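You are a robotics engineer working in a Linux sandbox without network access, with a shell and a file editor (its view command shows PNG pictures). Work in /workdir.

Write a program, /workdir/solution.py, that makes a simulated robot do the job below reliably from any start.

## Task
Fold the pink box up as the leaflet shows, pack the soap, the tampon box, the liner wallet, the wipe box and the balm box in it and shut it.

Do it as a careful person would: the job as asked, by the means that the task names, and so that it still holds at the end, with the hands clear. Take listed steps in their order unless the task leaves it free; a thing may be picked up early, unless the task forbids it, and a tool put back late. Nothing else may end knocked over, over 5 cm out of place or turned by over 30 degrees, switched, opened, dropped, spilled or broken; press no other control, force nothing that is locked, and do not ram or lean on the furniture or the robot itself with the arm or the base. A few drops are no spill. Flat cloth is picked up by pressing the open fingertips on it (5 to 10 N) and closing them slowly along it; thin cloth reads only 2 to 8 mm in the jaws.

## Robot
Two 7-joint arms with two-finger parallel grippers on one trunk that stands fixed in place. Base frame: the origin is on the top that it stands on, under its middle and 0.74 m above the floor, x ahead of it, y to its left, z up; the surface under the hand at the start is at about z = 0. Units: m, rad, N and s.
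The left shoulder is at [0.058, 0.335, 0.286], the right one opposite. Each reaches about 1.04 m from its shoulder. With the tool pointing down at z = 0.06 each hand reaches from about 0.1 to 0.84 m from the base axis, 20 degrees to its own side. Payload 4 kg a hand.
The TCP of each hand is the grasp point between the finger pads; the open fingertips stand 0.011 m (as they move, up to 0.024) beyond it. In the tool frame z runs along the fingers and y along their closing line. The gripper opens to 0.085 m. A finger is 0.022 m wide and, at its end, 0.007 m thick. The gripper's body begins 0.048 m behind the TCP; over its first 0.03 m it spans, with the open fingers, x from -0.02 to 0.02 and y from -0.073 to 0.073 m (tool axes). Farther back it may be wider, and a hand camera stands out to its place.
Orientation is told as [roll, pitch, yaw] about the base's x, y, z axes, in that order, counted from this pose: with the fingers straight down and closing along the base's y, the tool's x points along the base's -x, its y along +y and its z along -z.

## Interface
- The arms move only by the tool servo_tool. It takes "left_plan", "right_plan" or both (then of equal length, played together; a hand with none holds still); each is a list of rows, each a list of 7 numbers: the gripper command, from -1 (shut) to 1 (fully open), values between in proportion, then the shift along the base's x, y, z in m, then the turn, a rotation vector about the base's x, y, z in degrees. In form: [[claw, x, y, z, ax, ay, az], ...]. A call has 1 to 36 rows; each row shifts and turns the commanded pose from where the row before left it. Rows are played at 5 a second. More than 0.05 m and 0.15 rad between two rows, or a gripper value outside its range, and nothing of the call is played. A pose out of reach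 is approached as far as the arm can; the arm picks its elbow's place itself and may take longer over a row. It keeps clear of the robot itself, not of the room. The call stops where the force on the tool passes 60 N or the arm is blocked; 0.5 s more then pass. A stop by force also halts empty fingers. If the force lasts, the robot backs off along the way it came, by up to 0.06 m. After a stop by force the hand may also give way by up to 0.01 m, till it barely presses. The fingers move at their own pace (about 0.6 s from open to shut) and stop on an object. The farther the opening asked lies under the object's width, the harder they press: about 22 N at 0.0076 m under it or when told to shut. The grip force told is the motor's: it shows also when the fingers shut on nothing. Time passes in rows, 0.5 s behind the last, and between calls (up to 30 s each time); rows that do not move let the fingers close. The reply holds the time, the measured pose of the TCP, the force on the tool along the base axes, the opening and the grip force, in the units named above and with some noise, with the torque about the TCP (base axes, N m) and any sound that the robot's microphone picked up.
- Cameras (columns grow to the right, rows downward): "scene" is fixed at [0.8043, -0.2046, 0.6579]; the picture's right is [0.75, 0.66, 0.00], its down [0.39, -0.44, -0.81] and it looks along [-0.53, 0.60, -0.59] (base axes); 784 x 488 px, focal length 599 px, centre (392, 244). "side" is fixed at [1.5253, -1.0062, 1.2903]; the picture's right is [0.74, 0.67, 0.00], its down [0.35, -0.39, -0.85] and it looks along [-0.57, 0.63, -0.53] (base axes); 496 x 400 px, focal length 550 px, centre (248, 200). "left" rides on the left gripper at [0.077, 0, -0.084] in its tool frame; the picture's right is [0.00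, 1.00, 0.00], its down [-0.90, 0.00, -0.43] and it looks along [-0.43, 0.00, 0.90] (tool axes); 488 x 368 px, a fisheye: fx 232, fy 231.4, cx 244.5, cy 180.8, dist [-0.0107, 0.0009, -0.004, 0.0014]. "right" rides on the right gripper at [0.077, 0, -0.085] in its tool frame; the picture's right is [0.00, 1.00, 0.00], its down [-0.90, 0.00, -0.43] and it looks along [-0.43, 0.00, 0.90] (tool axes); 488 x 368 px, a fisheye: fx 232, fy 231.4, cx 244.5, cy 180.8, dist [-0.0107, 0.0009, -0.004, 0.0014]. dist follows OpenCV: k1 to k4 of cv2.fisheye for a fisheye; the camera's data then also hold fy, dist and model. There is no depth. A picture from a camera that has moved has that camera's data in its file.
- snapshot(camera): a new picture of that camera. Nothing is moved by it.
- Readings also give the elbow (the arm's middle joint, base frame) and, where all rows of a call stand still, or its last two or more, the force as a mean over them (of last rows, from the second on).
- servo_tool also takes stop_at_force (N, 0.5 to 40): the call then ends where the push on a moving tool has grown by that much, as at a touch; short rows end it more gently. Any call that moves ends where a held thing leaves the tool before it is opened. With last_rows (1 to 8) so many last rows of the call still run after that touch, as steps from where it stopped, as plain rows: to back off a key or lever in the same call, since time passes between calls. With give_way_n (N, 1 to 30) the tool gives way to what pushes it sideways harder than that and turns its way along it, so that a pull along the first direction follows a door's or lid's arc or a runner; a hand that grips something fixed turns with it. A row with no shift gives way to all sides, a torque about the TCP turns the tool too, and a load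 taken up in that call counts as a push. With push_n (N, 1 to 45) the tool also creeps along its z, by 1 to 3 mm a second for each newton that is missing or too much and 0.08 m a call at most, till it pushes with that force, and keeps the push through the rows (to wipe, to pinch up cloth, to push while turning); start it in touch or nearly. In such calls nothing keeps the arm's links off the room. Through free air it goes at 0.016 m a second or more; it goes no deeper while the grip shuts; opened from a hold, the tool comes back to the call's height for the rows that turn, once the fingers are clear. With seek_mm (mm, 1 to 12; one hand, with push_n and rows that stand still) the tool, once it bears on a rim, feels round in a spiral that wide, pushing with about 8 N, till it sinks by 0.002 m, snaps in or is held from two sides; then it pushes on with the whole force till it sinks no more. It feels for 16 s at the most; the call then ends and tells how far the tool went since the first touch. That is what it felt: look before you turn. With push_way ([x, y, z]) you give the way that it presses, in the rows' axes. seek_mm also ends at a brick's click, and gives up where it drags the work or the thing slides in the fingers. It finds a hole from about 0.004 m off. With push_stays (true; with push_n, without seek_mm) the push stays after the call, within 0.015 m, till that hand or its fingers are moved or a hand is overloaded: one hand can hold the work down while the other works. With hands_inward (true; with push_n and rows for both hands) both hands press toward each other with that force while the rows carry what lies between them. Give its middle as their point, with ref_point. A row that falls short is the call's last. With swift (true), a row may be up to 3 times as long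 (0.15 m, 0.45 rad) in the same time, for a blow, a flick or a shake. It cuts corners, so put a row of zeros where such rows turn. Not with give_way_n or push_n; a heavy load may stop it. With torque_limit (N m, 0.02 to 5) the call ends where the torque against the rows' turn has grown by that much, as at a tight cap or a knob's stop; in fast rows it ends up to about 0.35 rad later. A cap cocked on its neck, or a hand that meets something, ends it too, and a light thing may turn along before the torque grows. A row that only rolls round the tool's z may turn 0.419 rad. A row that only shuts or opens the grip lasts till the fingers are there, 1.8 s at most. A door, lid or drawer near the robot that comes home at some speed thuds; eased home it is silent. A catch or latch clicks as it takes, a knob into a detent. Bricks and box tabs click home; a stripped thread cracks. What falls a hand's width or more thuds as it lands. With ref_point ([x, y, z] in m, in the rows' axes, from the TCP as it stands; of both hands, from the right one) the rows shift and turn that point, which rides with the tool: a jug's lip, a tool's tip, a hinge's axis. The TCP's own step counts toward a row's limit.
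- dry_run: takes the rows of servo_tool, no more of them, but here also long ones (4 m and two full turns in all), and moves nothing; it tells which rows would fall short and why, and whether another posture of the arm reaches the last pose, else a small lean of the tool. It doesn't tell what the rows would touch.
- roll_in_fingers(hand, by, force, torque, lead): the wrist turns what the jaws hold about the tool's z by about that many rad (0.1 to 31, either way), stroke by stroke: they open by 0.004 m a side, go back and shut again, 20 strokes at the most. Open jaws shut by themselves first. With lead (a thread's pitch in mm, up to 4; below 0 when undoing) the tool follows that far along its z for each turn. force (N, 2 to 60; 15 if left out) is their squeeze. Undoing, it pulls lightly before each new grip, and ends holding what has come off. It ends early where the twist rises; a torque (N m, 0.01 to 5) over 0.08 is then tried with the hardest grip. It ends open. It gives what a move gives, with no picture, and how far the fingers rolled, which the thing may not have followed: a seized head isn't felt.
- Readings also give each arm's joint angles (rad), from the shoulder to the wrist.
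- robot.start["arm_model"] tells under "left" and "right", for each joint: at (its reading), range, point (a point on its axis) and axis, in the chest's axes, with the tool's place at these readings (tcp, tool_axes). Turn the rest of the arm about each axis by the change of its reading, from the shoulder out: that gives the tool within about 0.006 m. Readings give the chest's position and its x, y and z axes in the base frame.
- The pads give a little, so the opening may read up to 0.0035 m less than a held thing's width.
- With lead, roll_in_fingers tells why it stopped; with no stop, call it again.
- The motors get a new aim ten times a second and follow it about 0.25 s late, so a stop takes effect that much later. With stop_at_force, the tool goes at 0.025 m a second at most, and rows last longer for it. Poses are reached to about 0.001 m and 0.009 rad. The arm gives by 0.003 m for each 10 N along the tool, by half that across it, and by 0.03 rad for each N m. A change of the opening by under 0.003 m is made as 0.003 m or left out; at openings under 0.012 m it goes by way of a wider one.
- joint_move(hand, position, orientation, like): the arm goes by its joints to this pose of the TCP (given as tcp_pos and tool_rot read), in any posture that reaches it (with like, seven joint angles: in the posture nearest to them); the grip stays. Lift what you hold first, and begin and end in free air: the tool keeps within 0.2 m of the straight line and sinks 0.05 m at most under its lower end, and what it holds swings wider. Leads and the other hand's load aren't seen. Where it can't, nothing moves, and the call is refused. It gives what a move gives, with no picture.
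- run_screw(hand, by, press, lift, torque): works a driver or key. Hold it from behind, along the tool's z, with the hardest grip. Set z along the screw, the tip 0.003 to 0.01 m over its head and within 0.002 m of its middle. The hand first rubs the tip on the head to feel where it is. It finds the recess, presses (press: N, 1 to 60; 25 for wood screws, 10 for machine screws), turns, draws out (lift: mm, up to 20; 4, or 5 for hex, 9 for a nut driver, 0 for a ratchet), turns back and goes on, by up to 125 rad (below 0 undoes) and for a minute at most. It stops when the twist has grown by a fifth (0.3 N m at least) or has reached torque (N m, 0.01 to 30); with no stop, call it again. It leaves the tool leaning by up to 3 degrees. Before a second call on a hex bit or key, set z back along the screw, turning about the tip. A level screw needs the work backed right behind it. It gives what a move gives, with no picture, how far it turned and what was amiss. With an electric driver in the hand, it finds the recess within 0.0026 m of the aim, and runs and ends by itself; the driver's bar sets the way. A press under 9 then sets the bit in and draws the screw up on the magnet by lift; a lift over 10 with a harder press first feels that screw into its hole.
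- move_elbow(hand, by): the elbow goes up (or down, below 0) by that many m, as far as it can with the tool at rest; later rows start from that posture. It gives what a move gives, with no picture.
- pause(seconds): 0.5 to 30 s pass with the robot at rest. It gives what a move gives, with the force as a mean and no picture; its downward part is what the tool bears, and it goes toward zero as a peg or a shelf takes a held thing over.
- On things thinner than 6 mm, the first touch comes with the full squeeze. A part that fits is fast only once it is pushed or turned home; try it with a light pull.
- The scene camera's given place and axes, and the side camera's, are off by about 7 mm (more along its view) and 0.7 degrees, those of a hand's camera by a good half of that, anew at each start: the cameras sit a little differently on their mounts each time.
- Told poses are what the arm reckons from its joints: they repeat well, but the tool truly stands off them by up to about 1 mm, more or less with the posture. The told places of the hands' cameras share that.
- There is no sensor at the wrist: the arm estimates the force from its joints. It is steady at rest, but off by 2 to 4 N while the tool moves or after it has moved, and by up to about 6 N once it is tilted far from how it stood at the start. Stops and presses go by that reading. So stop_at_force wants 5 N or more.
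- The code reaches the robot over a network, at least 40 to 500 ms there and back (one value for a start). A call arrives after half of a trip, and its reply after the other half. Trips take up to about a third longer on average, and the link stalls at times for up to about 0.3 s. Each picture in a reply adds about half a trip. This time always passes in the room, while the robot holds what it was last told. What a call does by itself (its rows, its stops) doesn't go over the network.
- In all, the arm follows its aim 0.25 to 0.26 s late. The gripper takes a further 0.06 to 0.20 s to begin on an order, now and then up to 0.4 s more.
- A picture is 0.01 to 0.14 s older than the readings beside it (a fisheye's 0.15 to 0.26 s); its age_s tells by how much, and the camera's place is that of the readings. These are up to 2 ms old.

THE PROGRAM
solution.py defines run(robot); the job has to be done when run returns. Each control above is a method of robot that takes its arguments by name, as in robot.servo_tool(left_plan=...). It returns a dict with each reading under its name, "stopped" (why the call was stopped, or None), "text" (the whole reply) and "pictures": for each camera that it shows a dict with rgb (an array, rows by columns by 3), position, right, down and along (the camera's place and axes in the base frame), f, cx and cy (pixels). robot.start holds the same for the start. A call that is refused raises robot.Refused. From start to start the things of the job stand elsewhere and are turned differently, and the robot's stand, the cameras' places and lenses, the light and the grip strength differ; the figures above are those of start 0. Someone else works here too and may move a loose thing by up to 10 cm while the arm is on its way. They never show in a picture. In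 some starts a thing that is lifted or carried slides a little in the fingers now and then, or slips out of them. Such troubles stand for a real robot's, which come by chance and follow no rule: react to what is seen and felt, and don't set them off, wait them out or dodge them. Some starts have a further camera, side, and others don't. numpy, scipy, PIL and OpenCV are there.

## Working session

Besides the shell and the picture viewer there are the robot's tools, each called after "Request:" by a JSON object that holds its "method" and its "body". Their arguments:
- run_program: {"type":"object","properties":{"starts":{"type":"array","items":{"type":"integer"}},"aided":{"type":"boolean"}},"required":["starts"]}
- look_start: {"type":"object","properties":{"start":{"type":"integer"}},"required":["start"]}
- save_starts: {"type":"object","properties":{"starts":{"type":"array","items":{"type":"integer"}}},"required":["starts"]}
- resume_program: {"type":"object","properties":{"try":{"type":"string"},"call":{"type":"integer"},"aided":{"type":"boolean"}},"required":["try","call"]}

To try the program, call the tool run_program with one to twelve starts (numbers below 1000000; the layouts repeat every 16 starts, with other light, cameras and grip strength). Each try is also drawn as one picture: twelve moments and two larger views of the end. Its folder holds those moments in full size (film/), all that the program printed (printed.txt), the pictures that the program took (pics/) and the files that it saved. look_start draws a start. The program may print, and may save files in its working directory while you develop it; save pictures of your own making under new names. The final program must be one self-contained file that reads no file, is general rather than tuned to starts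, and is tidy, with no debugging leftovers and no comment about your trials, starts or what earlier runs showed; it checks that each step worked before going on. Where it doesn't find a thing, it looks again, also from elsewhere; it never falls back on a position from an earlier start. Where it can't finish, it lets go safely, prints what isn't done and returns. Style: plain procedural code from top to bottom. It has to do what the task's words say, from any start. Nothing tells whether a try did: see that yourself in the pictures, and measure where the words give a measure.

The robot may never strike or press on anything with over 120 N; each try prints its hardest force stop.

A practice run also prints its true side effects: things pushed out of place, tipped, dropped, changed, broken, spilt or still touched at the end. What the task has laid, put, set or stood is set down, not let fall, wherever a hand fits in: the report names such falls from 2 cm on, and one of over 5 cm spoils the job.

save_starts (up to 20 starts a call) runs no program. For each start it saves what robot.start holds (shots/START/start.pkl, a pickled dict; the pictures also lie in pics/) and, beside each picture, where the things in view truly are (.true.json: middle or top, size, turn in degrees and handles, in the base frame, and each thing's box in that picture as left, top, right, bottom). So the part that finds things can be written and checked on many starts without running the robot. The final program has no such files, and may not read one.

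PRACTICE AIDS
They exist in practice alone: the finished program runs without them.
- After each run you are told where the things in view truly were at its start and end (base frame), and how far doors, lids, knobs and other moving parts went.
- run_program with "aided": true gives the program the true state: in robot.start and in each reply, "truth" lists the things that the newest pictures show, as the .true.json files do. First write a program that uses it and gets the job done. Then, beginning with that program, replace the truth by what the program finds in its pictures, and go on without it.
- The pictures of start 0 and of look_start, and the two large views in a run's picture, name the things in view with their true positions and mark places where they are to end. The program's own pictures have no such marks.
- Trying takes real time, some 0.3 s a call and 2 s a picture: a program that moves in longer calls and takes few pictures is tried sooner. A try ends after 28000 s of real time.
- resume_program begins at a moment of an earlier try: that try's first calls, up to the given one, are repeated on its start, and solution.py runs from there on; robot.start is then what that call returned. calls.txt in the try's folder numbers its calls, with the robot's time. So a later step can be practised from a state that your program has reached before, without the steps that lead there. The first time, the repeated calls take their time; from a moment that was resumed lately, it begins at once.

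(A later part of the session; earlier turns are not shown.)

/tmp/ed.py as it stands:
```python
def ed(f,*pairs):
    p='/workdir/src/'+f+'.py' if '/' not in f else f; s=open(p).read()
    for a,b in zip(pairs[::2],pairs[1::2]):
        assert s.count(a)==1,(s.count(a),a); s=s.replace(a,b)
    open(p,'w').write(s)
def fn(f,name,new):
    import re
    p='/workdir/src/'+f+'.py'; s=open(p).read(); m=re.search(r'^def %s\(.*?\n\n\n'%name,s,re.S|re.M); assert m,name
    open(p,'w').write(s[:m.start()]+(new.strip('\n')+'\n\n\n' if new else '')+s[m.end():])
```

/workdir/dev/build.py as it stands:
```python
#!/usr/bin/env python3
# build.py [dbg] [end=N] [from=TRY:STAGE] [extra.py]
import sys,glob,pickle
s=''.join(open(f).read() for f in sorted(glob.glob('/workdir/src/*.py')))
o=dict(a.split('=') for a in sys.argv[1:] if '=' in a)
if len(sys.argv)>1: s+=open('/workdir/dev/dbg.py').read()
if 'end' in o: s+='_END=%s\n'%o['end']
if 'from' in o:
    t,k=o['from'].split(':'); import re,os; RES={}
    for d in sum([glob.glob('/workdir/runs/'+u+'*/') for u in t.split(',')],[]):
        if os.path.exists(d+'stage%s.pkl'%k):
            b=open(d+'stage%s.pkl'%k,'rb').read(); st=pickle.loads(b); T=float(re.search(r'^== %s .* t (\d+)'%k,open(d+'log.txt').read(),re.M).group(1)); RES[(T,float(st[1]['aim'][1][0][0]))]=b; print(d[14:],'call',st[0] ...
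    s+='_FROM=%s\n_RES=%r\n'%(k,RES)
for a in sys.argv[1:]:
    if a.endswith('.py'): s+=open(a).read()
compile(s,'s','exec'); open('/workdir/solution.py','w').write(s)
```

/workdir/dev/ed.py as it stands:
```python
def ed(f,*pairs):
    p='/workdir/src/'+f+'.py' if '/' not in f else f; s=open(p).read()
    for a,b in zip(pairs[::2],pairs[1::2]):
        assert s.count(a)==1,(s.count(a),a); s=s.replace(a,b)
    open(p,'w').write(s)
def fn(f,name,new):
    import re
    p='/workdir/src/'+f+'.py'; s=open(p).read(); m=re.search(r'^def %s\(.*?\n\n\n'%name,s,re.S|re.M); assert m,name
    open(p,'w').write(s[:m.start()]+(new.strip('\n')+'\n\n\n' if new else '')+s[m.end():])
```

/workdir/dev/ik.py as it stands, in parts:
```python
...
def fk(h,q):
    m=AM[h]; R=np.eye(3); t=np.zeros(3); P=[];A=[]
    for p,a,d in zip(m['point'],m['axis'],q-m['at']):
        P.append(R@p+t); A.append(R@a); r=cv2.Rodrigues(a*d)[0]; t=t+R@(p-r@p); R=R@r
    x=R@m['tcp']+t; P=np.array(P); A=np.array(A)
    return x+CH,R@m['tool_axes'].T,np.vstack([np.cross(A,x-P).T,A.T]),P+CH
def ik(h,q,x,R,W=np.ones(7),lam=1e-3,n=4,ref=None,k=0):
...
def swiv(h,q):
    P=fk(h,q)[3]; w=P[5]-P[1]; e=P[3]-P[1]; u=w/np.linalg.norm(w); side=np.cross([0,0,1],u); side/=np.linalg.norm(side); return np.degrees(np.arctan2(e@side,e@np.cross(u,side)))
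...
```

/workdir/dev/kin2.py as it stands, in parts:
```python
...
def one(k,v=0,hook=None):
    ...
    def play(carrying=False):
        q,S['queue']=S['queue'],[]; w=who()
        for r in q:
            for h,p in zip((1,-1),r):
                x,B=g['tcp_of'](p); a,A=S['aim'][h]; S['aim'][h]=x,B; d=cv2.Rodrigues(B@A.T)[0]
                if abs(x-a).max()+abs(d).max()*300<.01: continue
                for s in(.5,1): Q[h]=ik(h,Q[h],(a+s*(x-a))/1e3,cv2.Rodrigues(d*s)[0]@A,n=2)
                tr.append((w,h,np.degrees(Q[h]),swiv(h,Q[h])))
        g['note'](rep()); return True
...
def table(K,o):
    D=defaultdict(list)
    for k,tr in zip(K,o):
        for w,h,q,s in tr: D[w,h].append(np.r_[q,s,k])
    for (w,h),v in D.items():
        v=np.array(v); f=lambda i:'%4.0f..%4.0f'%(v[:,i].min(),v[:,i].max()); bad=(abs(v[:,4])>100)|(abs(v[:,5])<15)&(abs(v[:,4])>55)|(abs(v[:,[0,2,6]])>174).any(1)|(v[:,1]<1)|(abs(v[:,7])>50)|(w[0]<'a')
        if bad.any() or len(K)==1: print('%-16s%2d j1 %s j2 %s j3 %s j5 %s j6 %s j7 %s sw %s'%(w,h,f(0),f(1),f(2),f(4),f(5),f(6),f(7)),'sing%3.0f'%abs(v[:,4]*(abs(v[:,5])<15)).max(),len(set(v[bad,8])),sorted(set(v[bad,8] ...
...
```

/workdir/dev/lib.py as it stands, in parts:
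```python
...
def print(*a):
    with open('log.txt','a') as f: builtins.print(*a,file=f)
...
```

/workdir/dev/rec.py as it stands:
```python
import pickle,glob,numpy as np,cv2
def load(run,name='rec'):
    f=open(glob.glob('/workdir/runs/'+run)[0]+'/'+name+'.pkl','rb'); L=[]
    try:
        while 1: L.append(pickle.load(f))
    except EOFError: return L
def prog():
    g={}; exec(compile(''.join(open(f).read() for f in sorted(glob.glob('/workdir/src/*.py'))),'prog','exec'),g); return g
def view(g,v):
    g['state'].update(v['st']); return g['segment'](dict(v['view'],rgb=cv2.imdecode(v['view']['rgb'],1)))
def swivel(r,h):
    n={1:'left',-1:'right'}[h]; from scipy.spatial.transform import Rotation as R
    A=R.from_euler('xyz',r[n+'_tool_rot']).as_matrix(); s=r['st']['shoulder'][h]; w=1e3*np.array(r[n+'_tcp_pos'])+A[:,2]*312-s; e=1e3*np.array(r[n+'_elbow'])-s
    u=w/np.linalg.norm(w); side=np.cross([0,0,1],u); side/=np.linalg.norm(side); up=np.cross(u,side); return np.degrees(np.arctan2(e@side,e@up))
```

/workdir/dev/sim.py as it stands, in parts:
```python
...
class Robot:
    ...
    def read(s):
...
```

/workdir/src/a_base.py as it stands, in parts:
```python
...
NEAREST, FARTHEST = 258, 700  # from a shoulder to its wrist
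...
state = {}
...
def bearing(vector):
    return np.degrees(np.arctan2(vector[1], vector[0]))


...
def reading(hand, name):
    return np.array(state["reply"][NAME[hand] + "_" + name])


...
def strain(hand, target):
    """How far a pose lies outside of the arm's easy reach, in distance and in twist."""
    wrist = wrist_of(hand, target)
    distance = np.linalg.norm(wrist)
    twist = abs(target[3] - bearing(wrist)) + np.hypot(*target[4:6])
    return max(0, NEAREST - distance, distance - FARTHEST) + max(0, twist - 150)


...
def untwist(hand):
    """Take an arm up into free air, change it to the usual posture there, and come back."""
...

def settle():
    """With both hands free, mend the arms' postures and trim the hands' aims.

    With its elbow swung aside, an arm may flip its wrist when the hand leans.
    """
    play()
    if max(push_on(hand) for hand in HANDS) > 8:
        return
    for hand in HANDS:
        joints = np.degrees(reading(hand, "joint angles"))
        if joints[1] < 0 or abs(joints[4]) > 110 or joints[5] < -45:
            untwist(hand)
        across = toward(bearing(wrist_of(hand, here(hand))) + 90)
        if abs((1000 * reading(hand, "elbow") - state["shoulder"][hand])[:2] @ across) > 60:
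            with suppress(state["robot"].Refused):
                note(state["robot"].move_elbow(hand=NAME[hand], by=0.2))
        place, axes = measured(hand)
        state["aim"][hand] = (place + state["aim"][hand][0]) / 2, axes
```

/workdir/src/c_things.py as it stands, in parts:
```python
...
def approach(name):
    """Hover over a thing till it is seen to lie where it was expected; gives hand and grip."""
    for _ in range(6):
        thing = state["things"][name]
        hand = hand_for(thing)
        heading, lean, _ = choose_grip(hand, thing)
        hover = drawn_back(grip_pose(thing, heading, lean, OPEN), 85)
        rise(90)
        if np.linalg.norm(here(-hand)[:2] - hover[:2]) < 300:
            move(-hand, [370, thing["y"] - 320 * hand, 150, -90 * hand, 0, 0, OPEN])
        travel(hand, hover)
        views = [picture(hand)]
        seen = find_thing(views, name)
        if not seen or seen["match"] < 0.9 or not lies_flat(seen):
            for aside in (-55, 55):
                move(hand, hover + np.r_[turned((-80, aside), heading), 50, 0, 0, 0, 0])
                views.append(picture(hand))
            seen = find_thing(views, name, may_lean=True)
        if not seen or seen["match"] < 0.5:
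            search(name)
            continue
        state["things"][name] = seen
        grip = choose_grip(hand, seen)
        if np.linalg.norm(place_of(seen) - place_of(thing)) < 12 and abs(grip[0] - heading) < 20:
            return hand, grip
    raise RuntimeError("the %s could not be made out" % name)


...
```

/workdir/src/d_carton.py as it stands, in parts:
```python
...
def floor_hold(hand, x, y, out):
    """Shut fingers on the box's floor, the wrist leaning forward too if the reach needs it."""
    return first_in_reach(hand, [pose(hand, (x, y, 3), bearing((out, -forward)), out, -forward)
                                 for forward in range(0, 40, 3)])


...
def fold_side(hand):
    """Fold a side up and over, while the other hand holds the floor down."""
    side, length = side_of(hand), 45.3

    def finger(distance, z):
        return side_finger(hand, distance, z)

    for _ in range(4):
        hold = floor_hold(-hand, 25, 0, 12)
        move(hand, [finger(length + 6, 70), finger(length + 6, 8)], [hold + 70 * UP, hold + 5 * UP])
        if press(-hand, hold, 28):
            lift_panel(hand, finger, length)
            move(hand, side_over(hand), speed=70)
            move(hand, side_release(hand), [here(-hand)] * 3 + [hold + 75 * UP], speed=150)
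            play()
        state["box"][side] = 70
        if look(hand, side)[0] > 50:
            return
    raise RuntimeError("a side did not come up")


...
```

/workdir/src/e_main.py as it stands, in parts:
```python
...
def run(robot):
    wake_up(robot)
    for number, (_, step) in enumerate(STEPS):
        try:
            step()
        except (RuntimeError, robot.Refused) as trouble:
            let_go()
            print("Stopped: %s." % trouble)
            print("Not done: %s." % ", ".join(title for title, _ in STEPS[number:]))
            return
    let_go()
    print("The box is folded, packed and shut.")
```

Request:
{"method": "resume_program", "body": {"try": "041_start309", "call": 65, "aided": true}}

```text
start 309: the program ran to its end; ended at 243 s after 27 calls; force stops 0; side effects: none; picture: runs/044_start309/film.png
truly, at the start (base frame, m): pink box middle [0.318, 0.282, 0.002], turned 63.0 degrees; soap middle [0.229, -0.133, 0.011], turned -156.0 degrees; pink box inside top [0.317, 0.283, 0.003], turned 63.0 degrees; tampon box middle [0.428, -0.027, 0.013], turned -32.0 degrees; liner wallet middle [0.271, -0.018, 0.009], turned -164.0 degrees; wipe box middle [0.46, 0.575, 0.01], turned -140.0 degrees; balm box middle [0.365, 0.564, 0.011], turned 37.0 degrees; pink box right side middle [0.38, 0.401, 0.002], turned to 0.0 degrees (shut 90.0, open 0.0); pink box right front ear middle [0.468, 0.356, 0.002], turned to -0.0 degrees (shut 90.0, open 0.0); pink box right back ear middle [0.294, 0.445, 0.002], turned to 0.0 degrees (shut 90.0, open 0.0); pink box left front ear middle [0.346, 0.117, 0.002], turned to -0.0 degrees (shut 90.0, open 0.0); pink box left side middle [0.257, 0.163, 0.002], turned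 to 0.0 degrees (shut 90.0, open 0.0); pink box front wall middle [0.405, 0.238, 0.002], turned to -0.0 degrees (shut 90.0, open 0.0); pink box wall top middle [0.428, 0.226, 0.002], turned to -0.0 degrees (shut 90.0, open 0.0); pink box right lid wing middle [0.205, 0.48, 0.002], turned to 0.0 degrees (shut 90.0, open 0.0); pink box inner wall middle [0.45, 0.214, 0.002], turned to 0.0 degrees (shut 90.0, open 0.0)
truly, at the end (base frame, m): pink box middle [0.399, -0.002, 0.002], turned 91.0 degrees; soap middle [0.366, -0.325, 0.011], turned 90.0 degrees; pink box inside top [0.398, -0.002, 0.003], turned 91.0 degrees; tampon box middle [0.41, -0.251, 0.013], turned -180.0 degrees; liner wallet middle [0.316, -0.25, 0.009], turned 90.0 degrees; wipe box middle [0.46, 0.575, 0.01], turned -140.0 degrees; balm box middle [0.365, 0.564, 0.011], turned 37.0 degrees; pink box inner wall middle [0.484, 0.0, 0.059], turned to 28.5 degrees (shut 90.0, open 0.0); pink box right back ear middle [0.324, 0.084, 0.026], turned to 85.1 degrees (shut 90.0, open 0.0); pink box right side middle [0.397, 0.111, 0.024], turned to 86.2 degrees (shut 90.0, open 0.0); pink box left front ear middle [0.474, -0.085, 0.026], turned to 86.1 degrees (shut 90.0, open 0.0); pink box wall top middle [0.5, 0.001, 0.04], turned to 55.1 degrees (shut 90.0, open 0.0); pink box left side middle [0.402, -0.115, 0.024], turned to 86.2 degrees (shut 90.0, open 0.0); pink box front wall middle [0.488, 0.0, 0.019], turned to 51.6 degrees (shut 90.0, open 0.0); pink box left back ear middle [0.329, -0.091, 0.026], turned to 86.1 degrees (shut 90.0, open 0.0); pink box right front ear middle [0.47, 0.085, 0.026], turned to 84.9 degrees (shut 90.0, open 0.0)
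truly, parts that move: pink box right side turns from 90 (shut) to 0 (open) degrees: 0 at the start, 0 to 90.7 on the way, 86.2 at the end; pink box right front ear turns from 90 (shut) to 0 (open) degrees: -0 at the start, -0 to 100.1 on the way, 84.9 at the end; pink box right back ear turns from 90 (shut) to 0 (open) degrees: 0 at the start, 0 to 85.2 on the way, 85.1 at the end; pink box left front ear turns from 90 (shut) to 0 (open) degrees: -0 at the start, -0 to 102 on the way, 86.1 at the end; pink box left side turns from 90 (shut) to 0 (open) degrees: 0 at the start, 0 to 90.7 on the way, 86.2 at the end; pink box front wall turns from 90 (shut) to 0 (open) degrees: -0 at the start, -0 to 91.2 on the way, 51.6 at the end; pink box wall top turns from 90 (shut) to 0 (open) degrees: -0 at the start, -0 to 98.7 on the way, 55.1 at the end; pink box right lid wing turns from 90 (shut) to 0 (open) degrees: 0 at the start, 0 to 0.1 on the way, 0.1 at the end
Stopped: x.
Not done: folding the front wall, folding the back wall and the flap, folding the wings, packing the things, shutting the lid.
```

```bash
cd /workdir && grep -v "^\[" $(ls -d runs/04*309 | tail -1)/log.txt | cut -c1-300
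```

```text
== 4 fold_front call 66 t 192 cpu 1
  elbow r -25>-12 1.5s time_s: 196.9
left_tcp_pos: [0.3506, 0.0696, 0.1059]
left_tool_rot: [-0.002, -0.253, -1.571]
left_ft_force: [-0.9, -2.3, 1.6]
left_moment: [0.28, 0.0, 0.02]
left_grip_width: 0.0
left_grip_force: 24.1

DRY every row is in reach
  J0 [ 38  36   9 127 -65  20 -60] [ 22  56 -12  76  14  49 -38]
  J3 [ 38  36   9 127 -65  20 -60] [ 22  54 -12  78  14  49 -38]
  J6 [ 38  36   9 127 -65  20 -60] [ 22  50 -13  79  13  52 -38]
  J9 [ 38  36   9 127 -65  20 -60] [ 23  46 -13  82  12  53 -39]
  J12 [ 38  36   9 127 -65  20 -60] [ 25  39 -14  91  11  51 -43]
  J15 [ 38  36   9 127 -65  20 -60] [ 28  36 -13  98  13  45 -47]
  J18 [ 38  36   9 127 -65  20 -60] [ 36  32  -7 108  19  33 -56]
  J21 [ 38  36   9 127 -65  20 -60] [ 53  32   9 118  30  19 -73]
  J24 [ 38  36   9 127 -65  20 -60] [ 77  38  34 125  36   3 -88]
  J27 [ 38  36   9 127 -65  20 -60] [ 85  43  43 128  34  -3 -90]
  J30 [ 38  36   9 127 -65  20 -59] [ 71  40  28 124  37   3 -88]
  J33 [ 38  36   9 127 -65  20 -59] [ 35  40 -10 112  30  25 -69]
  J36 [ 38  36   9 127 -65  20 -59] [ 27  43 -18 106  25  34 -60]
  JOINT [  61.    5.   32.  101.  -17.   68. -114.]
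   -> [-13.   9.  -2.  98.   0.  73.  11.] 227.2
after [  17   22  -18  121  -12   30 -113] [ 22  33 -25 100  19  49 -55]
  JOINT [ 20.  21. -28.  80.  11.  80. -47.]
   -> [-18.   9.  -8.  98.   1.  73.  10.] 237.3
after [  17   22  -18  121  -12   30 -113] [ 26  32 -18 100  14  48 -50]
FAIL RuntimeError('x')
```

```bash
cd /workdir && sed -i 's/@ across) > 60:/@ across) > 70:/' src/a_base.py
for s in 304 307 316 319; do echo == $s; tail -9 runs/041_start$s/log.txt | cut -c1-150; done; python3 - <<'E'
import sys; sys.path.insert(0,'dev')
from rec import *
ST=pickle.load(open('shots/0/start.pkl','rb'))
for src in ('cur','v039'):
    if src=='cur': g=prog()
    else: g={}; exec(open('keep/v039.py').read(),g)
    class R: start=ST
    g['wake_up'](R); S=g['state']; S['box']={'name':'box','x':372,'y':0,'yaw':90,'front wall':90}
    g['carry']=lambda h,n,gr,t:print(src,np.round(gr),t.round())
    t=dict(g['level_thing']('tampon box',(375,-134),0),size=(56,26,50),z=25); S['things']={'tampon box':t}
    try: g['set_aside'](-1,'tampon box',g['choose_grip'](-1,t))
    except RuntimeError as e: print(src,e,g['choose_grip'](-1,t))
E
```

```text
== 304
  DROP tampon box at X 120
  carry tamp: (370 -130 0) h50 m0.90 err(0 2 -90) z25
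  see True m0.96 (371 0 90.0)  box(-1 0 y-0.2)
  approach soap: (394 -8 90) h22 m0.83 err(-1 2 -0) z14
[123|323] approach LID=2
  approach soap: (395 -8 90) h22 m0.88 err(0 2 -0) z14
  approach tamp: (371 -133 -0) h56 m0.94 err(1 -1 90) z25
  approach tamp: (370 -131 0) h56 m0.94 err(0 1 -90) z25
FAIL RuntimeError('there is no place for the tampon box within reach')
== 307
[118|331] pick_up R(-323 8 46|0 1 0|w55)
  DROP tampon box at X 114
  carry tamp: (385 -133 -1) h50 m0.86 err(4 3 -89) z25
  see True m0.98 (373 -1 90.0)  box(0 2 y-0.4)
  approach soap: (396 -9 90) h22 m0.83 err(1 0 0) z14
  approach soap: (396 -9 90) h22 m0.89 err(1 0 0) z14
  approach tamp: (378 -135 89) h26 m0.87 err(-3 1 1) z25
  approach tamp: (383 -136 -2) h56 m0.95 err(2 0 -90) z25
FAIL RuntimeError('there is no place for the tampon box within reach')
== 316
  DROP tampon box at X 118
  carry tamp: (373 -130 2) h50 m0.87 err(-3 4 83) z25
  see True m0.97 (370 4 89.4)  box(-1 -1 y0.3)
  approach soap: (393 -10 90) h22 m0.82 err(-2 -1 -0) z14
[119|321] approach LID=2
  approach soap: (393 -10 89) h22 m0.88 err(-2 -1 -1) z14
  approach tamp: (373 -122 131) h26 m0.89 err(-3 12 32) z25
  approach tamp: (374 -133 9) h56 m0.93 err(-2 1 90) z25
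FAIL RuntimeError('there is no place for the tampon box within reach')
== 319
[24|52] put_down R(-484 -76 5|0 0 0|w48)
  approach tamp: (322 -3 91) h26 m0.97 err(2 1 -0) z13
[27|59] pick_up R(-230 -9 13|0 0 -1|w72)
[28|60] pick_up R(-230 -9 12|0 1 -2|w46)
[29|62] pick_up R(-230 -9 13|0 1 -1|w72)
  carry tamp: (230 -18 86) h56 m0.91 err(1 0 -0) z28
  approach tamp: (229 -18 86) h56 m0.93 err(0 0 -0) z28
  approach tamp: (230 -18 87) h56 m0.91 err(1 0 1) z28
FAIL RuntimeError('there is no place for the tampon box within reach')
cur there is no place for the tampon box within reach (90.0, 0, 56)
v039 [90.  0. 56.] [ 365. -325.   33.  -90.   -0.   50.   46.]
```

```bash
cd /workdir && grep -n "^def " src/b_vision.py | tr '\n' ' ' && sed -n '/^def level_thing/,/^def /p;/^def thing_axes/,/^def /p' src/b_vision.py && sed -n '/^def find_thing/,$p' src/b_vision.py
```

```text
3:def dense(corners, spacing): 12:def carton_panels(): 47:def carton_faces(box): 60:def thing_axes(thing): 64:def thing_faces(thing): 73:def level_thing(name, place, yaw, ground=0, size=None): 79:def faces_of(body): 85:def camera_frame(view, mount=None): 92:def distorted(view, angle): 96:def project(view, points, mount=None): 104:def sample(image, pixels, outside=0): 109:def table_grid(z, step): 115:def log_colours(view): 119:def table_grey(views): 131:def segment(view): 150:def snapshot(hand): 156:def picture(hand): 160:def unseen(view, name): 169:def draw(view, faces, zoom=1): 180:def overlaps(views, bodies): 195:def best_of(views, body, changes): 201:def edge_distance(view, name): 210:def match_edges(view, body, field, reach): 234:def fit(views, body, leeway, calibrate=False): 271:def seen_from_above(views, name, grid): 280:def rough_place(views, body, z, yaws): 303:def find_thing(views, name, may_lean=False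): def thing_axes(thing):
    return rotation(0, 0, thing["yaw"]) @ rotation(thing["roll"], thing["pitch"], 0)


def thing_faces(thing):
def level_thing(name, place, yaw, ground=0, size=None):
    size = size or SIZE[name]
    return {"name": name, "x": place[0], "y": place[1], "z": ground + size[2] / 2,
            "yaw": yaw, "pitch": 0, "roll": 0, "size": size}


def faces_of(body):
def find_thing(views, name, may_lean=False):
    """Where and how a thing lies, or None if the views do not show it."""
    grid = table_grid(15, 4)
    patches, count = ndimage.label(seen_from_above(views, name, grid) > 0)
    areas = 16 * np.bincount(patches.ravel(), minlength=count + 2)[1:]
    areas[areas > 14000] = 0
    if areas.max() < 350:
        return None
    place = grid[patches == np.argmax(areas) + 1].mean(axis=0)[:2]
    ground = 3 * np.all(abs(to_box(place)) < (111, 80))
    a, b, c = SIZE[name]
    found = []
    for size in dict.fromkeys([(a, b, c), (a, c, b), (b, c, a)]):
        thing = best_of(views, level_thing(name, place, 0, ground, size),
                        [{"yaw": yaw} for yaw in range(0, 180, 10)])
        found += [fit(views, {**thing, "yaw": thing["yaw"] + turn}, PLACE) for turn in (0, 90)]
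        if max(guess["match"] for guess in found) > 0.88:
            break
    best = max(found, key=lambda guess: guess["match"] + 0.08 * (guess["size"] == SIZE[name]))
    if not may_lean or best["match"] > 0.9:
        return best
    tilts = ((0, 0), (35, 0), (-35, 0), (0, 35), (0, -35))
    leaning = max((fit(views, {**flat, "z": 28, "pitch": pitch, "roll": roll},
                       {**PLACE, "z": 10, "pitch": 15, "roll": 15})
                   for flat in found[:2] for pitch, roll in tilts),
                  key=lambda guess: guess["match"])
    return leaning if leaning["match"] > best["match"] + 0.06 else best
```

```bash
cd /workdir && sed -n '/^def unseen/,/^def seen_from_above/p' src/b_vision.py && cat > dev/hyp.py <<'E'
import sys; sys.path.insert(0,'/workdir/dev')
from rec import *
import re
def groups(run):
    V=load(run,'views'); G=[]
    for i,v in enumerate(V):
        if v['who']=='approach':
            z=v['view']['position'][2]
            if G and len(G[-1])<3 and V[i-1] is G[-1][-1] and z>G[-1][0]['view']['position'][2]+.04: G[-1].append(v)
            else: G.append([v])
    return G
def job(run):
    g=prog(); o=[]
    for G in groups(run):
        c=1e3*np.array(G[0]['view']['position']); c=c+np.array(G[0]['view']['along'])*c[2]/.9
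        n=min((n for n in g['SIZE'] if n in G[0]['T']),key=lambda n:np.linalg.norm(1e3*np.array(G[0]['T'][n]['centre'])-c)); T=G[0]['T'][n]; a,b,h=g['SIZE'][n]
        if len(G)<3 and abs(2e3*T['centre'][2]-h)<8: continue
        views=[view(g,v) for v in G]; s='%s %s z%.0f'%(run,n[:4],1e3*T['centre'][2])
        for vs in (views[:1],views):
            s+=' |'
            for size in dict.fromkeys([(a,b,h),(a,h,b),(b,h,a)]):
                p=1e3*np.array(T['centre'][:2]); t=g['best_of'](vs,g['level_thing'](n,p,0,3*np.all(abs(g['to_box'](p))<(111,80)),size),[{'yaw':y} for y in range(0,180,10)])
                s+=' h%d %.2f'%(size[2],max(g['fit'](vs,{**t,'yaw':t['yaw']+u},g['PLACE'])['match'] for u in(0,90)))
        t=g['find_thing'](views,n,may_lean=True); o.append(s+' -> h%d %.2f p%.0f r%.0f'%(t['size'][2],t['match'],t['pitch'],t['roll']))
    return o
if __name__=='__main__':
    from multiprocessing import Pool
    R=[d.split('/')[-1] for a in sys.argv[1:] for d in sorted(glob.glob('/workdir/runs/'+a+'*'))]
    with Pool(2) as p: print('\n'.join(sum(p.map(job,R,1),[])))
E
time python3 dev/hyp.py 041 039 034_start8
```

```text
def unseen(view, name):
    """Where a view cannot tell whether that body is there."""
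    if name == "box":
        covers = np.any([view["masks"][thing] for thing in SIZE], axis=0)
    else:
        covers = view["glare"]
    return view["hidden"] | (cv2.dilate(covers.astype(np.uint8), np.ones((5, 5))) > 0)


def draw(view, faces, zoom=1):
    """The silhouette of the faces, and their outlines in pixels (None if turned away)."""
    pixels = np.split(project(view, np.vstack(faces)), np.cumsum([len(f) for f in faces])[:-1])
    outlines = [p if cv2.contourArea(p.astype(np.float32), True) < 0 else None for p in pixels]
    image = np.zeros(np.multiply(view["rgb"].shape[:2], zoom), np.uint8)
    for outline in outlines:
        if outline is not None:
            cv2.fillPoly(image, [np.round(outline * zoom * 8).astype(np.int32)], 1, shift=3)
    return image, outlines


def overlaps(views, bodies):
    """For each guess at one body, how well its silhouette covers its colour (0 to 1)."""
    name = bodies[0]["name"]
    shapes = [faces_of(body) for body in bodies]
    both, either = np.zeros(len(bodies)), np.ones(len(bodies))
    for view in views:
        drawn = [draw(view, faces)[0] > 0 for faces in shapes]
        near = cv2.dilate(np.any(drawn, axis=0).astype(np.uint8), np.ones((31, 31))) > 0
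        counts = near & ~unseen(view, name)
        mask = view["masks"][name] & counts
        both += [np.count_nonzero(image & mask) for image in drawn]
        either += [np.count_nonzero(image & counts | mask) for image in drawn]
    return both / either


def best_of(views, body, changes):
    """The body with that one of the changes which suits the views best."""
    bodies = [{**body, **change} for change in changes]
    return bodies[int(np.argmax(overlaps(views, bodies)))]


def edge_distance(view, name):
    """Signed distance from the edge of a colour, and its two slopes."""
    mask = view["masks"][name].astype(np.uint8)
    outside, inside = (cv2.distanceTransform(m, cv2.DIST_L2, cv2.DIST_MASK_PRECISE).clip(0, 999)
                       for m in (1 - mask, mask))
    distance = cv2.GaussianBlur(outside - inside + mask - np.float32(0.5), (0, 0), 1)
    return [distance, *np.gradient(distance)[::-1]]


def match_edges(view, body, field, reach):
    """Pair the points of a body's silhouette with the seen edge.

    Gives their numbers, their outward normals and the pixels where they belong.
    """
    faces = faces_of(body)
    image, outlines = draw(view, faces, zoom=4)
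    starts = np.cumsum([0] + [len(face) for face in faces])
    shown = [(start, outline) for start, outline in zip(starts, outlines) if outline is not None]
    numbers = np.concatenate([start + np.arange(len(outline)) for start, outline in shown])
    pixels = np.vstack([outline for _, outline in shown])
    along = np.vstack([np.roll(o, -1, axis=0) - np.roll(o, 1, axis=0) for _, o in shown])
    normals = along[:, ::-1] * (-1, 1) / (np.linalg.norm(along, axis=1)[:, None] + 1e-9)
    distance, *slope = (sample(plane, pixels, 999) for plane in field)
    slope = np.column_stack(slope)
    targets = pixels - distance[:, None] * slope
    blind = unseen(view, body["name"])
    good = (abs(distance) < reach) & (np.sum(slope * normals, axis=1) > 0.75)
    good &= ~sample(blind, pixels, 1) & ~sample(blind, targets, 1)
    for beyond in (0.45, 2, 4):
        good &= sample(image, 4 * (pixels + beyond * normals), 1) == 0
    return numbers[good], normals[good], targets[good]


def fit(views, body, leeway, calibrate=False):
    """Adjust the entries of a body named in `leeway` till its outline lies on the seen one.

    With `calibrate`, the mounts of the two cameras are adjusted along with it.
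    """
    keys = list(leeway)
    spread = np.r_[list(leeway.values()), 0.7, [4, 4, 4, 0.4, 0.4, 0.4] * 2 * calibrate]
    first = np.r_[[body[key] for key in keys], 0.0,
                  np.ravel([state["mount"][h] for h in HANDS if calibrate])]
    fields = [edge_distance(view, body["name"]) for view in views]

    def unpack(values):
        mounts = dict(zip(HANDS, values[-12:].reshape(2, 6))) if calibrate else state["mount"]
        return {**body, **dict(zip(keys, values))}, values[len(keys)], mounts

    def misses(values, pairs):
        guess, halo, mounts = unpack(values)
        points = np.vstack(faces_of(guess))
        return halo + np.concatenate([
            np.sum((project(view, points[numbers], mounts[view["hand"]]) - targets) * normals, 1)
            for view, (numbers, normals, targets) in zip(views, pairs)])

    values = first
    for reach in (24, 24, 16, 12, 8, 6, 4, 3, 3, 3):
        pairs = [match_edges(view, unpack(values)[0], field, reach)
                 for view, field in zip(views, fields)]
        miss = misses(values, pairs)
        slopes = np.column_stack([(misses(values + 0.01 * step, pairs) - miss) / 0.01
                                  for step in np.diag(spread)])
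        weighted = slopes.T / ((reach / 4) ** 2 + miss ** 2)
        values = values - spread * np.linalg.solve(weighted @ slopes + np.eye(len(spread)),
                                                   weighted @ miss + (values - first) / spread)
        state["mount"] = unpack(values)[2]
    body = unpack(values)[0]
    return {**body, "match": overlaps(views, [body])[0]}


def seen_from_above(views, name, grid):
041_start304 soap z14 | h22 0.83 h42 0.88 h66 0.60 | h22 0.88 h42 0.65 h66 0.54 -> h22 0.88 p0 r0
041_start304 tamp z25 | h26 0.85 h56 0.94 h50 0.96 | h26 0.66 h56 0.94 h50 0.96 -> h56 0.94 p0 r0
041_start307 soap z14 | h22 0.83 h42 0.89 h66 0.60 | h22 0.89 h42 0.64 h66 0.54 -> h22 0.89 p0 r0
041_start307 tamp z25 | h26 0.87 h56 0.90 h50 0.96 | h26 0.68 h56 0.95 h50 0.96 -> h56 0.95 p0 r0
041_start314 line z9 | h18 0.97 h50 0.60 h70 0.50 | h18 0.50 h50 0.36 h70 0.48 -> h18 0.83 p0 r0
041_start316 soap z14 | h22 0.82 h42 0.87 h66 0.60 | h22 0.88 h42 0.60 h66 0.54 -> h22 0.88 p0 r0
041_start316 tamp z25 | h26 0.61 h56 0.90 h50 0.91 | h26 0.70 h56 0.93 h50 0.94 -> h56 0.93 p0 r0
041_start319 tamp z28 | h26 0.77 h56 0.93 h50 0.83 | h26 0.61 h56 0.91 h50 0.82 -> h56 0.91 p0 r0
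039_start208 soap z14 | h22 0.88 h42 0.59 h66 0.81 | h22 0.89 h42 0.68 h66 0.66 -> h22 0.89 p0 r0
039_start208 tamp z16 | h26 0.81 h56 0.86 h50 0.89 | h26 0.87 h56 0.66 h50 0.67 -> h26 0.87 p0 r0
039_start216 tamp z13 | h26 0.90 h56 0.89 h50 0.80 | h26 0.91 h56 0.72 h50 0.67 -> h26 0.91 p0 r0
real	0m23.466s
user	0m33.825s
sys	0m0.839s
```

```bash
cd /workdir && grep -h "approach .*: (" runs/03[79]*/log.txt | grep -o " m0.[0-9]*" | sort | uniq -c | tr '\n' ' '; python3 - <<'E'
import sys; sys.path.insert(0,'dev')
from ed import *
ed('b_vision','''        if max(guess["match"] for guess in found) > 0.88:
            break
''','')
ed('c_things','seen["match"] < 0.9 or','seen["match"] < 0.92 or')
ed('a_base','''abs(target[3] - bearing(wrist)) + np.hypot(*target[4:6])
    return max(0, NEAREST - distance, distance - FARTHEST) + max(0, twist - 150)''','''abs(target[3] - bearing(wrist)) + 0.5 * np.hypot(*target[4:6])
    return max(0, NEAREST - distance, distance - FARTHEST) + max(0, twist - 160)''')
ed('/workdir/dev/kin2.py',"tr.append((w,h,np.degrees(Q[h]),swiv(h,Q[h])))","xx,BB,*_=fk(h,Q[h]); e=np.linalg.norm(1e3*xx-x)+100*np.linalg.norm(cv2.Rodrigues(B@BB.T)[0]); tr.append((('SHORT ' if e>2 else '')+w,h,np.degrees(Q[h]),swiv(h,Q[h])))\n                if v and (e>2 or v>1): print(w,h,p.round(),tr[-1][2].round(),round(tr[-1][3]),round(e))",
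"    Q={h:","""    for n,t in T.items():
        a,b,c=g['SIZE'][n]
        if k>=2000 and rng.random()<.4: t['size']=[(a,c,b),(b,c,a)][int(n[0]=='t' and rng.random()<.5 or rng.random()<.15)]; t['z']=t['size'][2]/2
    Q={h:""",
"(abs(v[:,[0,2,6]])>174).any(1)|","(abs(v[:,[0,2,6]])>174+2*(w in('fold_back','fold_wing','look_at_wing'))).any(1)|",
"(abs(v[:,4])>55)","(abs(v[:,4])>66)")
E
time python3 dev/kin2.py "[*range(16),*range(2000,2050)]"
```

```text
      1  m0.74       1  m0.80       1  m0.82       4  m0.87       2  m0.88       1  m0.89       2  m0.90       2  m0.91       5  m0.92       2  m0.93      16  m0.94      19  m0.95      37  m0.96      68  m0.97      48  m0.98       3  m0.99 approach        -1 j1  -94.. 175 j2    4.. 100 j3 -138.. 131 j5  -66..  42 j6   12..  86 j7 -165..  45 sw  -28..  99 sing 26 4 [2007, 2010, 2018]
carry           -1 j1  -81.. 116 j2   11..  95 j3  -86..  98 j5  -56..  56 j6    3..  84 j7 -163.. 139 sw  -83..  99 sing 55 17 [2001, 2003, 2004]
put_down        -1 j1  -81..  87 j2   20.. 100 j3  -84..  97 j5  -65..  56 j6    9..  83 j7 -165.. 143 sw  -83..  99 sing 47 17 [2001, 2003, 2004]
approach         1 j1  -70..  97 j2    4..  82 j3  -18.. 150 j5  -57..  59 j6    1..  71 j7 -166..  98 sw  -74..   7 sing 48 8 [2004, 2006, 2009]
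clear_work_area -1 j1  -81..  91 j2    7..  89 j3  -85..  63 j5  -58..  57 j6    9..  63 j7 -142.. 143 sw  -83..  46 sing 48 13 [2001, 2003, 2004]
look            -1 j1  -33..  94 j2   10..  79 j3  -70..  54 j5  -41..  70 j6    9.. 107 j7 -175.. 108 sw  -68..  35 sing 55 6 [14, 2022, 2027]
fold_side       -1 j1  -14..  96 j2   16..  68 j3  -39..  41 j5  -39..  33 j6   18..  81 j7 -175.. -90 sw  -31..  33 sing  0 7 [1, 2010, 2026]
bring_box       -1 j1  -23..  93 j2   23..  82 j3  -71..  39 j5  -40..  70 j6   -7.. 104 j7 -163.. 105 sw  -70..  32 sing 57 5 [14, 2022, 2035]
roll_front      -1 j1    8..  87 j2   30..  59 j3  -44..  45 j5  -15..  68 j6   -5..  72 j7 -142.. -26 sw  -36..  30 sing 68 1 [2017]
carry            1 j1  -70..  86 j2   12..  77 j3  -12..  81 j5  -52..  55 j6    6..  66 j7 -157..  55 sw  -74..   7 sing 50 8 [2004, 2006, 2009]
put_down         1 j1  -41..  86 j2   27..  82 j3   -7..  79 j5  -56..  58 j6    2..  64 j7 -166.. -14 sw  -73..   5 sing 48 8 [2004, 2006, 2009]
lid_rise        -1 j1  -46.. 128 j2   12..  62 j3  -65.. 105 j5  -74..  88 j6   25..  76 j7 -146..   4 sw  -35..  65 sing  0 2 [2019, 2026]
swing_lid       -1 j1 -102.. 151 j2    4..  60 j3 -151.. 129 j5  -73..  81 j6   26..  86 j7 -143..   2 sw  -35..  65 sing  0 2 [2019, 2026]
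SHORT swing_lid -1 j1  -71.. 115 j2    4..   7 j3 -143.. 117 j5  -32..   3 j6   57..  64 j7  -97.. -58 sw   -4..  11 sing  0 54 [0, 1, 2]
press_lid       -1 j1   41.. 120 j2   35..  64 j3  -37..  83 j5  -84..  95 j6   20..  57 j7 -151..  13 sw  -24..  63 sing  0 2 [2019, 2026]
SHORT survey     1 j1  -15..  -5 j2    4..   4 j3    7..  19 j5   -2..  -1 j6   60..  61 j7   50..  55 sw   -2..  -1 sing  0 1 [15]
SHORT approach  -1 j1  -65.. 175 j2    4..  15 j3 -120.. 147 j5  -20..  18 j6   40..  62 j7  -99..  43 sw  -18..   7 sing  0 16 [2000, 2004, 2012]
SHORT approach   1 j1  -20..  12 j2    4..   4 j3   35..  52 j5   -6..   4 j6   43..  47 j7  -57..  30 sw   -4..  -3 sing  0 4 [2004, 2006, 2036]
SHORT pick_up   -1 j1    9.. 175 j2    4..  10 j3  -61.. 155 j5  -13..  16 j6   38..  55 j7  -74..  34 sw  -10..  13 sing  0 3 [2018, 2022, 2026]
SHORT pick_up    1 j1   40..  40 j2    4..   4 j3  121.. 121 j5   -6..  -6 j6   42..  42 j7   -4..  -4 sw   -7..  -7 sing  0 1 [2047]
real	2m44.953s
user	5m9.433s
sys	0m0.361s
```

```bash
cd /workdir
python3 - <<'E'
import sys,glob,pickle; sys.path.insert(0,'dev')
from rec import *
np.set_printoptions(linewidth=200,suppress=True)
o=[]
for d in sorted(glob.glob('runs/03[79]*')):
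    L=[r for r in load(d[5:]) if 'time_s' in r]
    I=[i for i,r in enumerate(L) if r['who']=='lid_rise']
    if I: o.append([round(swivel(r,-1)) for r in L[I[0]-1:I[0]+4]])
print(sorted(o))
D=pickle.load(open('/tmp/kin2.pkl','rb'))
print(sorted((round([t for t in tr if t[0]=='swing_lid' and t[1]==-1][0][3]),round([t for t in tr if t[0]=='press_lid' and t[1]==-1][0][3])) for k,tr in D.items())[::-1][:30])
for k in (2019,3):
    for w,h,q,s in [t for t in D[k] if 'swing_lid' in t[0] and t[1]==-1][:36:3]: print(w[:5],q.round(),round(s))
E
```

```text
[[11, 9, -7, -7, -7], [11, 9, -7, -7, 7], [11, 9, -7, -7, 8], [11, 9, -7, -7, 8], [11, 9, -6, -7, 9], [11, 9, -6, -6, -6], [11, 9, -6, -6, -6], [11, 10, -7, -7, 9], [11, 10, -6, -6, -6], [11, 10, -6, -6, -6], [11, 10, -6, -6, 9], [12, 9, -7, -6, 9], [12, 9, -6, -6, -6], [12, 9, -6, -6, 9], [12, 10, -7, -7, -7], [12, 10, -6, -6, -6], [12, 10, -6, -6, -6], [12, 10, -6, -6, -6], [12, 10, -6, -6, -6], [12, 10, -6, -6, 8], [12, 10, -6, -6, 9], [12, 10, -6, -6, 9], [12, 10, -6, -6, 11]]
[(7, 63), (7, 57), (5, -20), (5, -20), (5, -21), (5, -21), (5, -21), (5, -21), (5, -21), (5, -21), (5, -21), (5, -21), (5, -21), (5, -22), (4, -21), (4, -21), (4, -22), (4, -22), (4, -22), (4, -22), (4, -22), (3, -20), (3, -20), (3, -21), (3, -21), (3, -21), (3, -21), (3, -21), (3, -21), (3, -22)]
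swing [ 16.  18.  23. 131. -47.  46. -46.] 7
swing [ 18.  11.  25. 127. -38.  53. -57.] 5
swing [ 20.   6.  25. 122. -32.  60. -67.] 3
swing [110.  10. 116. 125. -33.  67. -55.] 15
swing [127.  25. 128. 127. -37.  74. -41.] 36
swing [140.  34. 128. 125. -38.  78. -37.] 50
swing [148.  39. 120. 120. -38.  82. -36.] 58
swing [151.  41. 109. 111. -39.  86. -34.] 60
swing [144.  48.  94. 124. -52.  71. -25.] 59
swing [134.  60.  76. 131. -73.  61. -11.] 58
swing [130.  55.  82. 129. -66.  63. -10.] 58
swing [130.  51.  87. 125. -58.  67. -12.] 57
swing [  5.  17.   8. 131. -43.  43. -51.] 2
swing [  7.  11.  10. 127. -36.  51. -61.] 2
swing [  8.   5.  11. 122. -31.  59. -69.] 1
swing [-82.   4. -91. 122. -21.  57. -74.] -4
swing [ -93.   11. -127.  124.   -6.   54.  -88.] -11
swing [ -86.    9. -141.  123.   -1.   56.  -92.] -6
SHORT [ -49.    4. -122.  117.    2.   60.  -93.] -3
swing [  30.   17.  -72.  107.   18.   68. -107.] -21
swing [  44.   28.  -58.  120.   32.   49. -121.] -27
swing [  61.   41.  -37.  128.   54.   29. -140.] -24
swing [  49.   37.  -45.  125.   47.   36. -127.] -27
swing [  39.   33.  -53.  122.   39.   44. -117.] -28
```

```bash
cd /workdir && python3 - <<'E'
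import sys,glob,pickle; sys.path.insert(0,'dev')
from rec import *
np.set_printoptions(linewidth=200,suppress=True)
for d in ('039_start216','037_start100'):
    L=[r for r in load(d) if 'time_s' in r]
    I=[i for i,r in enumerate(L) if r['who']=='lid_rise']; last=0
    for r in L[I[0]-30:]:
        j=np.round(np.degrees(r['right_joint angles'])).astype(int)
        if abs(j-last).max()>3: print(r['who'][:9],np.round(1e3*np.array(r['right_tcp_pos'])),j,round(swivel(r,-1)))
        last=j
E
```

```text
approach [ 314. -251.  108.] [ 40  16  28 136 -15  30 -89] 8
pick_up [ 313. -250.   28.] [ 26  31  11 140 -31  11 -76] 5
pick_up [ 314. -250.   67.] [ 34  23  22 139 -25  21 -81] 8
carry [388. -73. 105.] [  57   31   28  110  -21   44 -108] 14
put_down [388. -69.  36.] [  54   39   23  112  -26   34 -104] 14
pack [372. -24. 141.] [  65   30   30  103  -18   51 -117] 15
approach [ 365. -324.  100.] [ 25  22  32 130 -21  33 -68] 12
pick_up [ 365. -324.   21.] [ 13  34  17 133 -35  17 -55] 8
pick_up [ 364. -325.   60.] [ 20  28  26 133 -29  25 -61] 11
carry [335.  50.  98.] [  75   38   33  100  -26   50 -121] 20
put_down [342.  50.  30.] [  72   45   28  102  -31   41 -117] 19
pack [373.  94. 141.] [  73   41   34   84  -24   62 -125] 22
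approach [ 372. -256.  161.] [ 46  16  41 123 -14  46 -87] 12
lid_rise [ 351. -211.  125.] [ 19  21  28 133 -52  46 -40] 10
press [76.  3. 26.] [  80   35   -9  128   17   19 -104] -6
swing_lid [371.   1. 136.] [  84   29   21  122   58   27 -119] 9
press_lid [387.   0.  70.] [  89   41   32  124   72   13 -137] 20
lid_rise [ 350. -209.  125.] [  8  19  13 133 -48  41 -46] 4
let_go [ 349. -209.  170.] [ 11  12  15 129 -40  47 -56] 3
approach [ 365. -326.  107.] [ 23  20  29 129 -18  34 -70] 10
pick_up [ 363. -326.   27.] [ 13  33  17 133 -30  17 -61] 8
pick_up [ 363. -326.   67.] [ 20  27  25 132 -25  26 -66] 10
carry [386. -73. 104.] [  59   32   30  110  -22   44 -107] 16
put_down [386. -68.  37.] [  56   40   25  112  -28   34 -103] 15
pack [371. -23. 141.] [  67   31   32  103  -20   52 -116] 16
approach [ 314. -250.  100.] [ 43  18  32 137 -20  29 -84] 10
pick_up [ 313. -250.   21.] [ 27  32  12 141 -38  10 -69] 5
pick_up [ 313. -251.   60.] [ 37  25  25 139 -30  20 -75] 10
carry [332.  47.  98.] [  75   38   32  100  -25   49 -122] 20
put_down [339.  47.  30.] [  71   45   28  102  -30   40 -117] 19
pack [371.  92. 140.] [  73   41   33   85  -24   61 -125] 22
approach [ 371. -258.  161.] [ 47  16  42 123 -15  46 -86] 12
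lid_rise [ 353. -211.  125.] [ 20  21  29 132 -52  46 -40] 10
press [76.  3. 26.] [  81   35   -9  128   16   19 -103] -6
swing_lid [372.   1. 136.] [  84   29   21  122   58   28 -118] 9
press_lid [387.   1.  70.] [  89   41   31  123   70   14 -135] 19
lid_rise [ 350. -209.  124.] [  8  20  13 133 -48  41 -45] 4
let_go [ 349. -209.  170.] [ 11  13  15 129 -40  48 -57] 3
```

```bash
cd /workdir && python3 - <<'E'
import sys; sys.path.insert(0,'dev')
from ed import *
ed('a_base','def settle():','def settle(elbow_leeway=130):','@ across) > 70:','@ across) > elbow_leeway:',
'''        if abs((1000 * reading(hand, "elbow") - state["shoulder"][hand])[:2] @ across) > elbow_leeway:''','''        elbow = 1000 * reading(hand, "elbow") - state["shoulder"][hand]
        if abs(elbow[:2] @ across) > elbow_leeway:''')
ed('d_carton','    settle()\n','    settle(elbow_leeway=70)\n','''    for _ in range(4):
        hold = floor_hold(-hand, 25, 0, 12)''','''    for _ in range(6):
        hold = floor_hold(-hand, 25, 0, 12)''')
ed('e_main','except (RuntimeError, robot.Refused) as trouble:','except Exception as trouble:')
E
python3 dev/build.py dbg dev/faults.py
```

```text
(no output)
```

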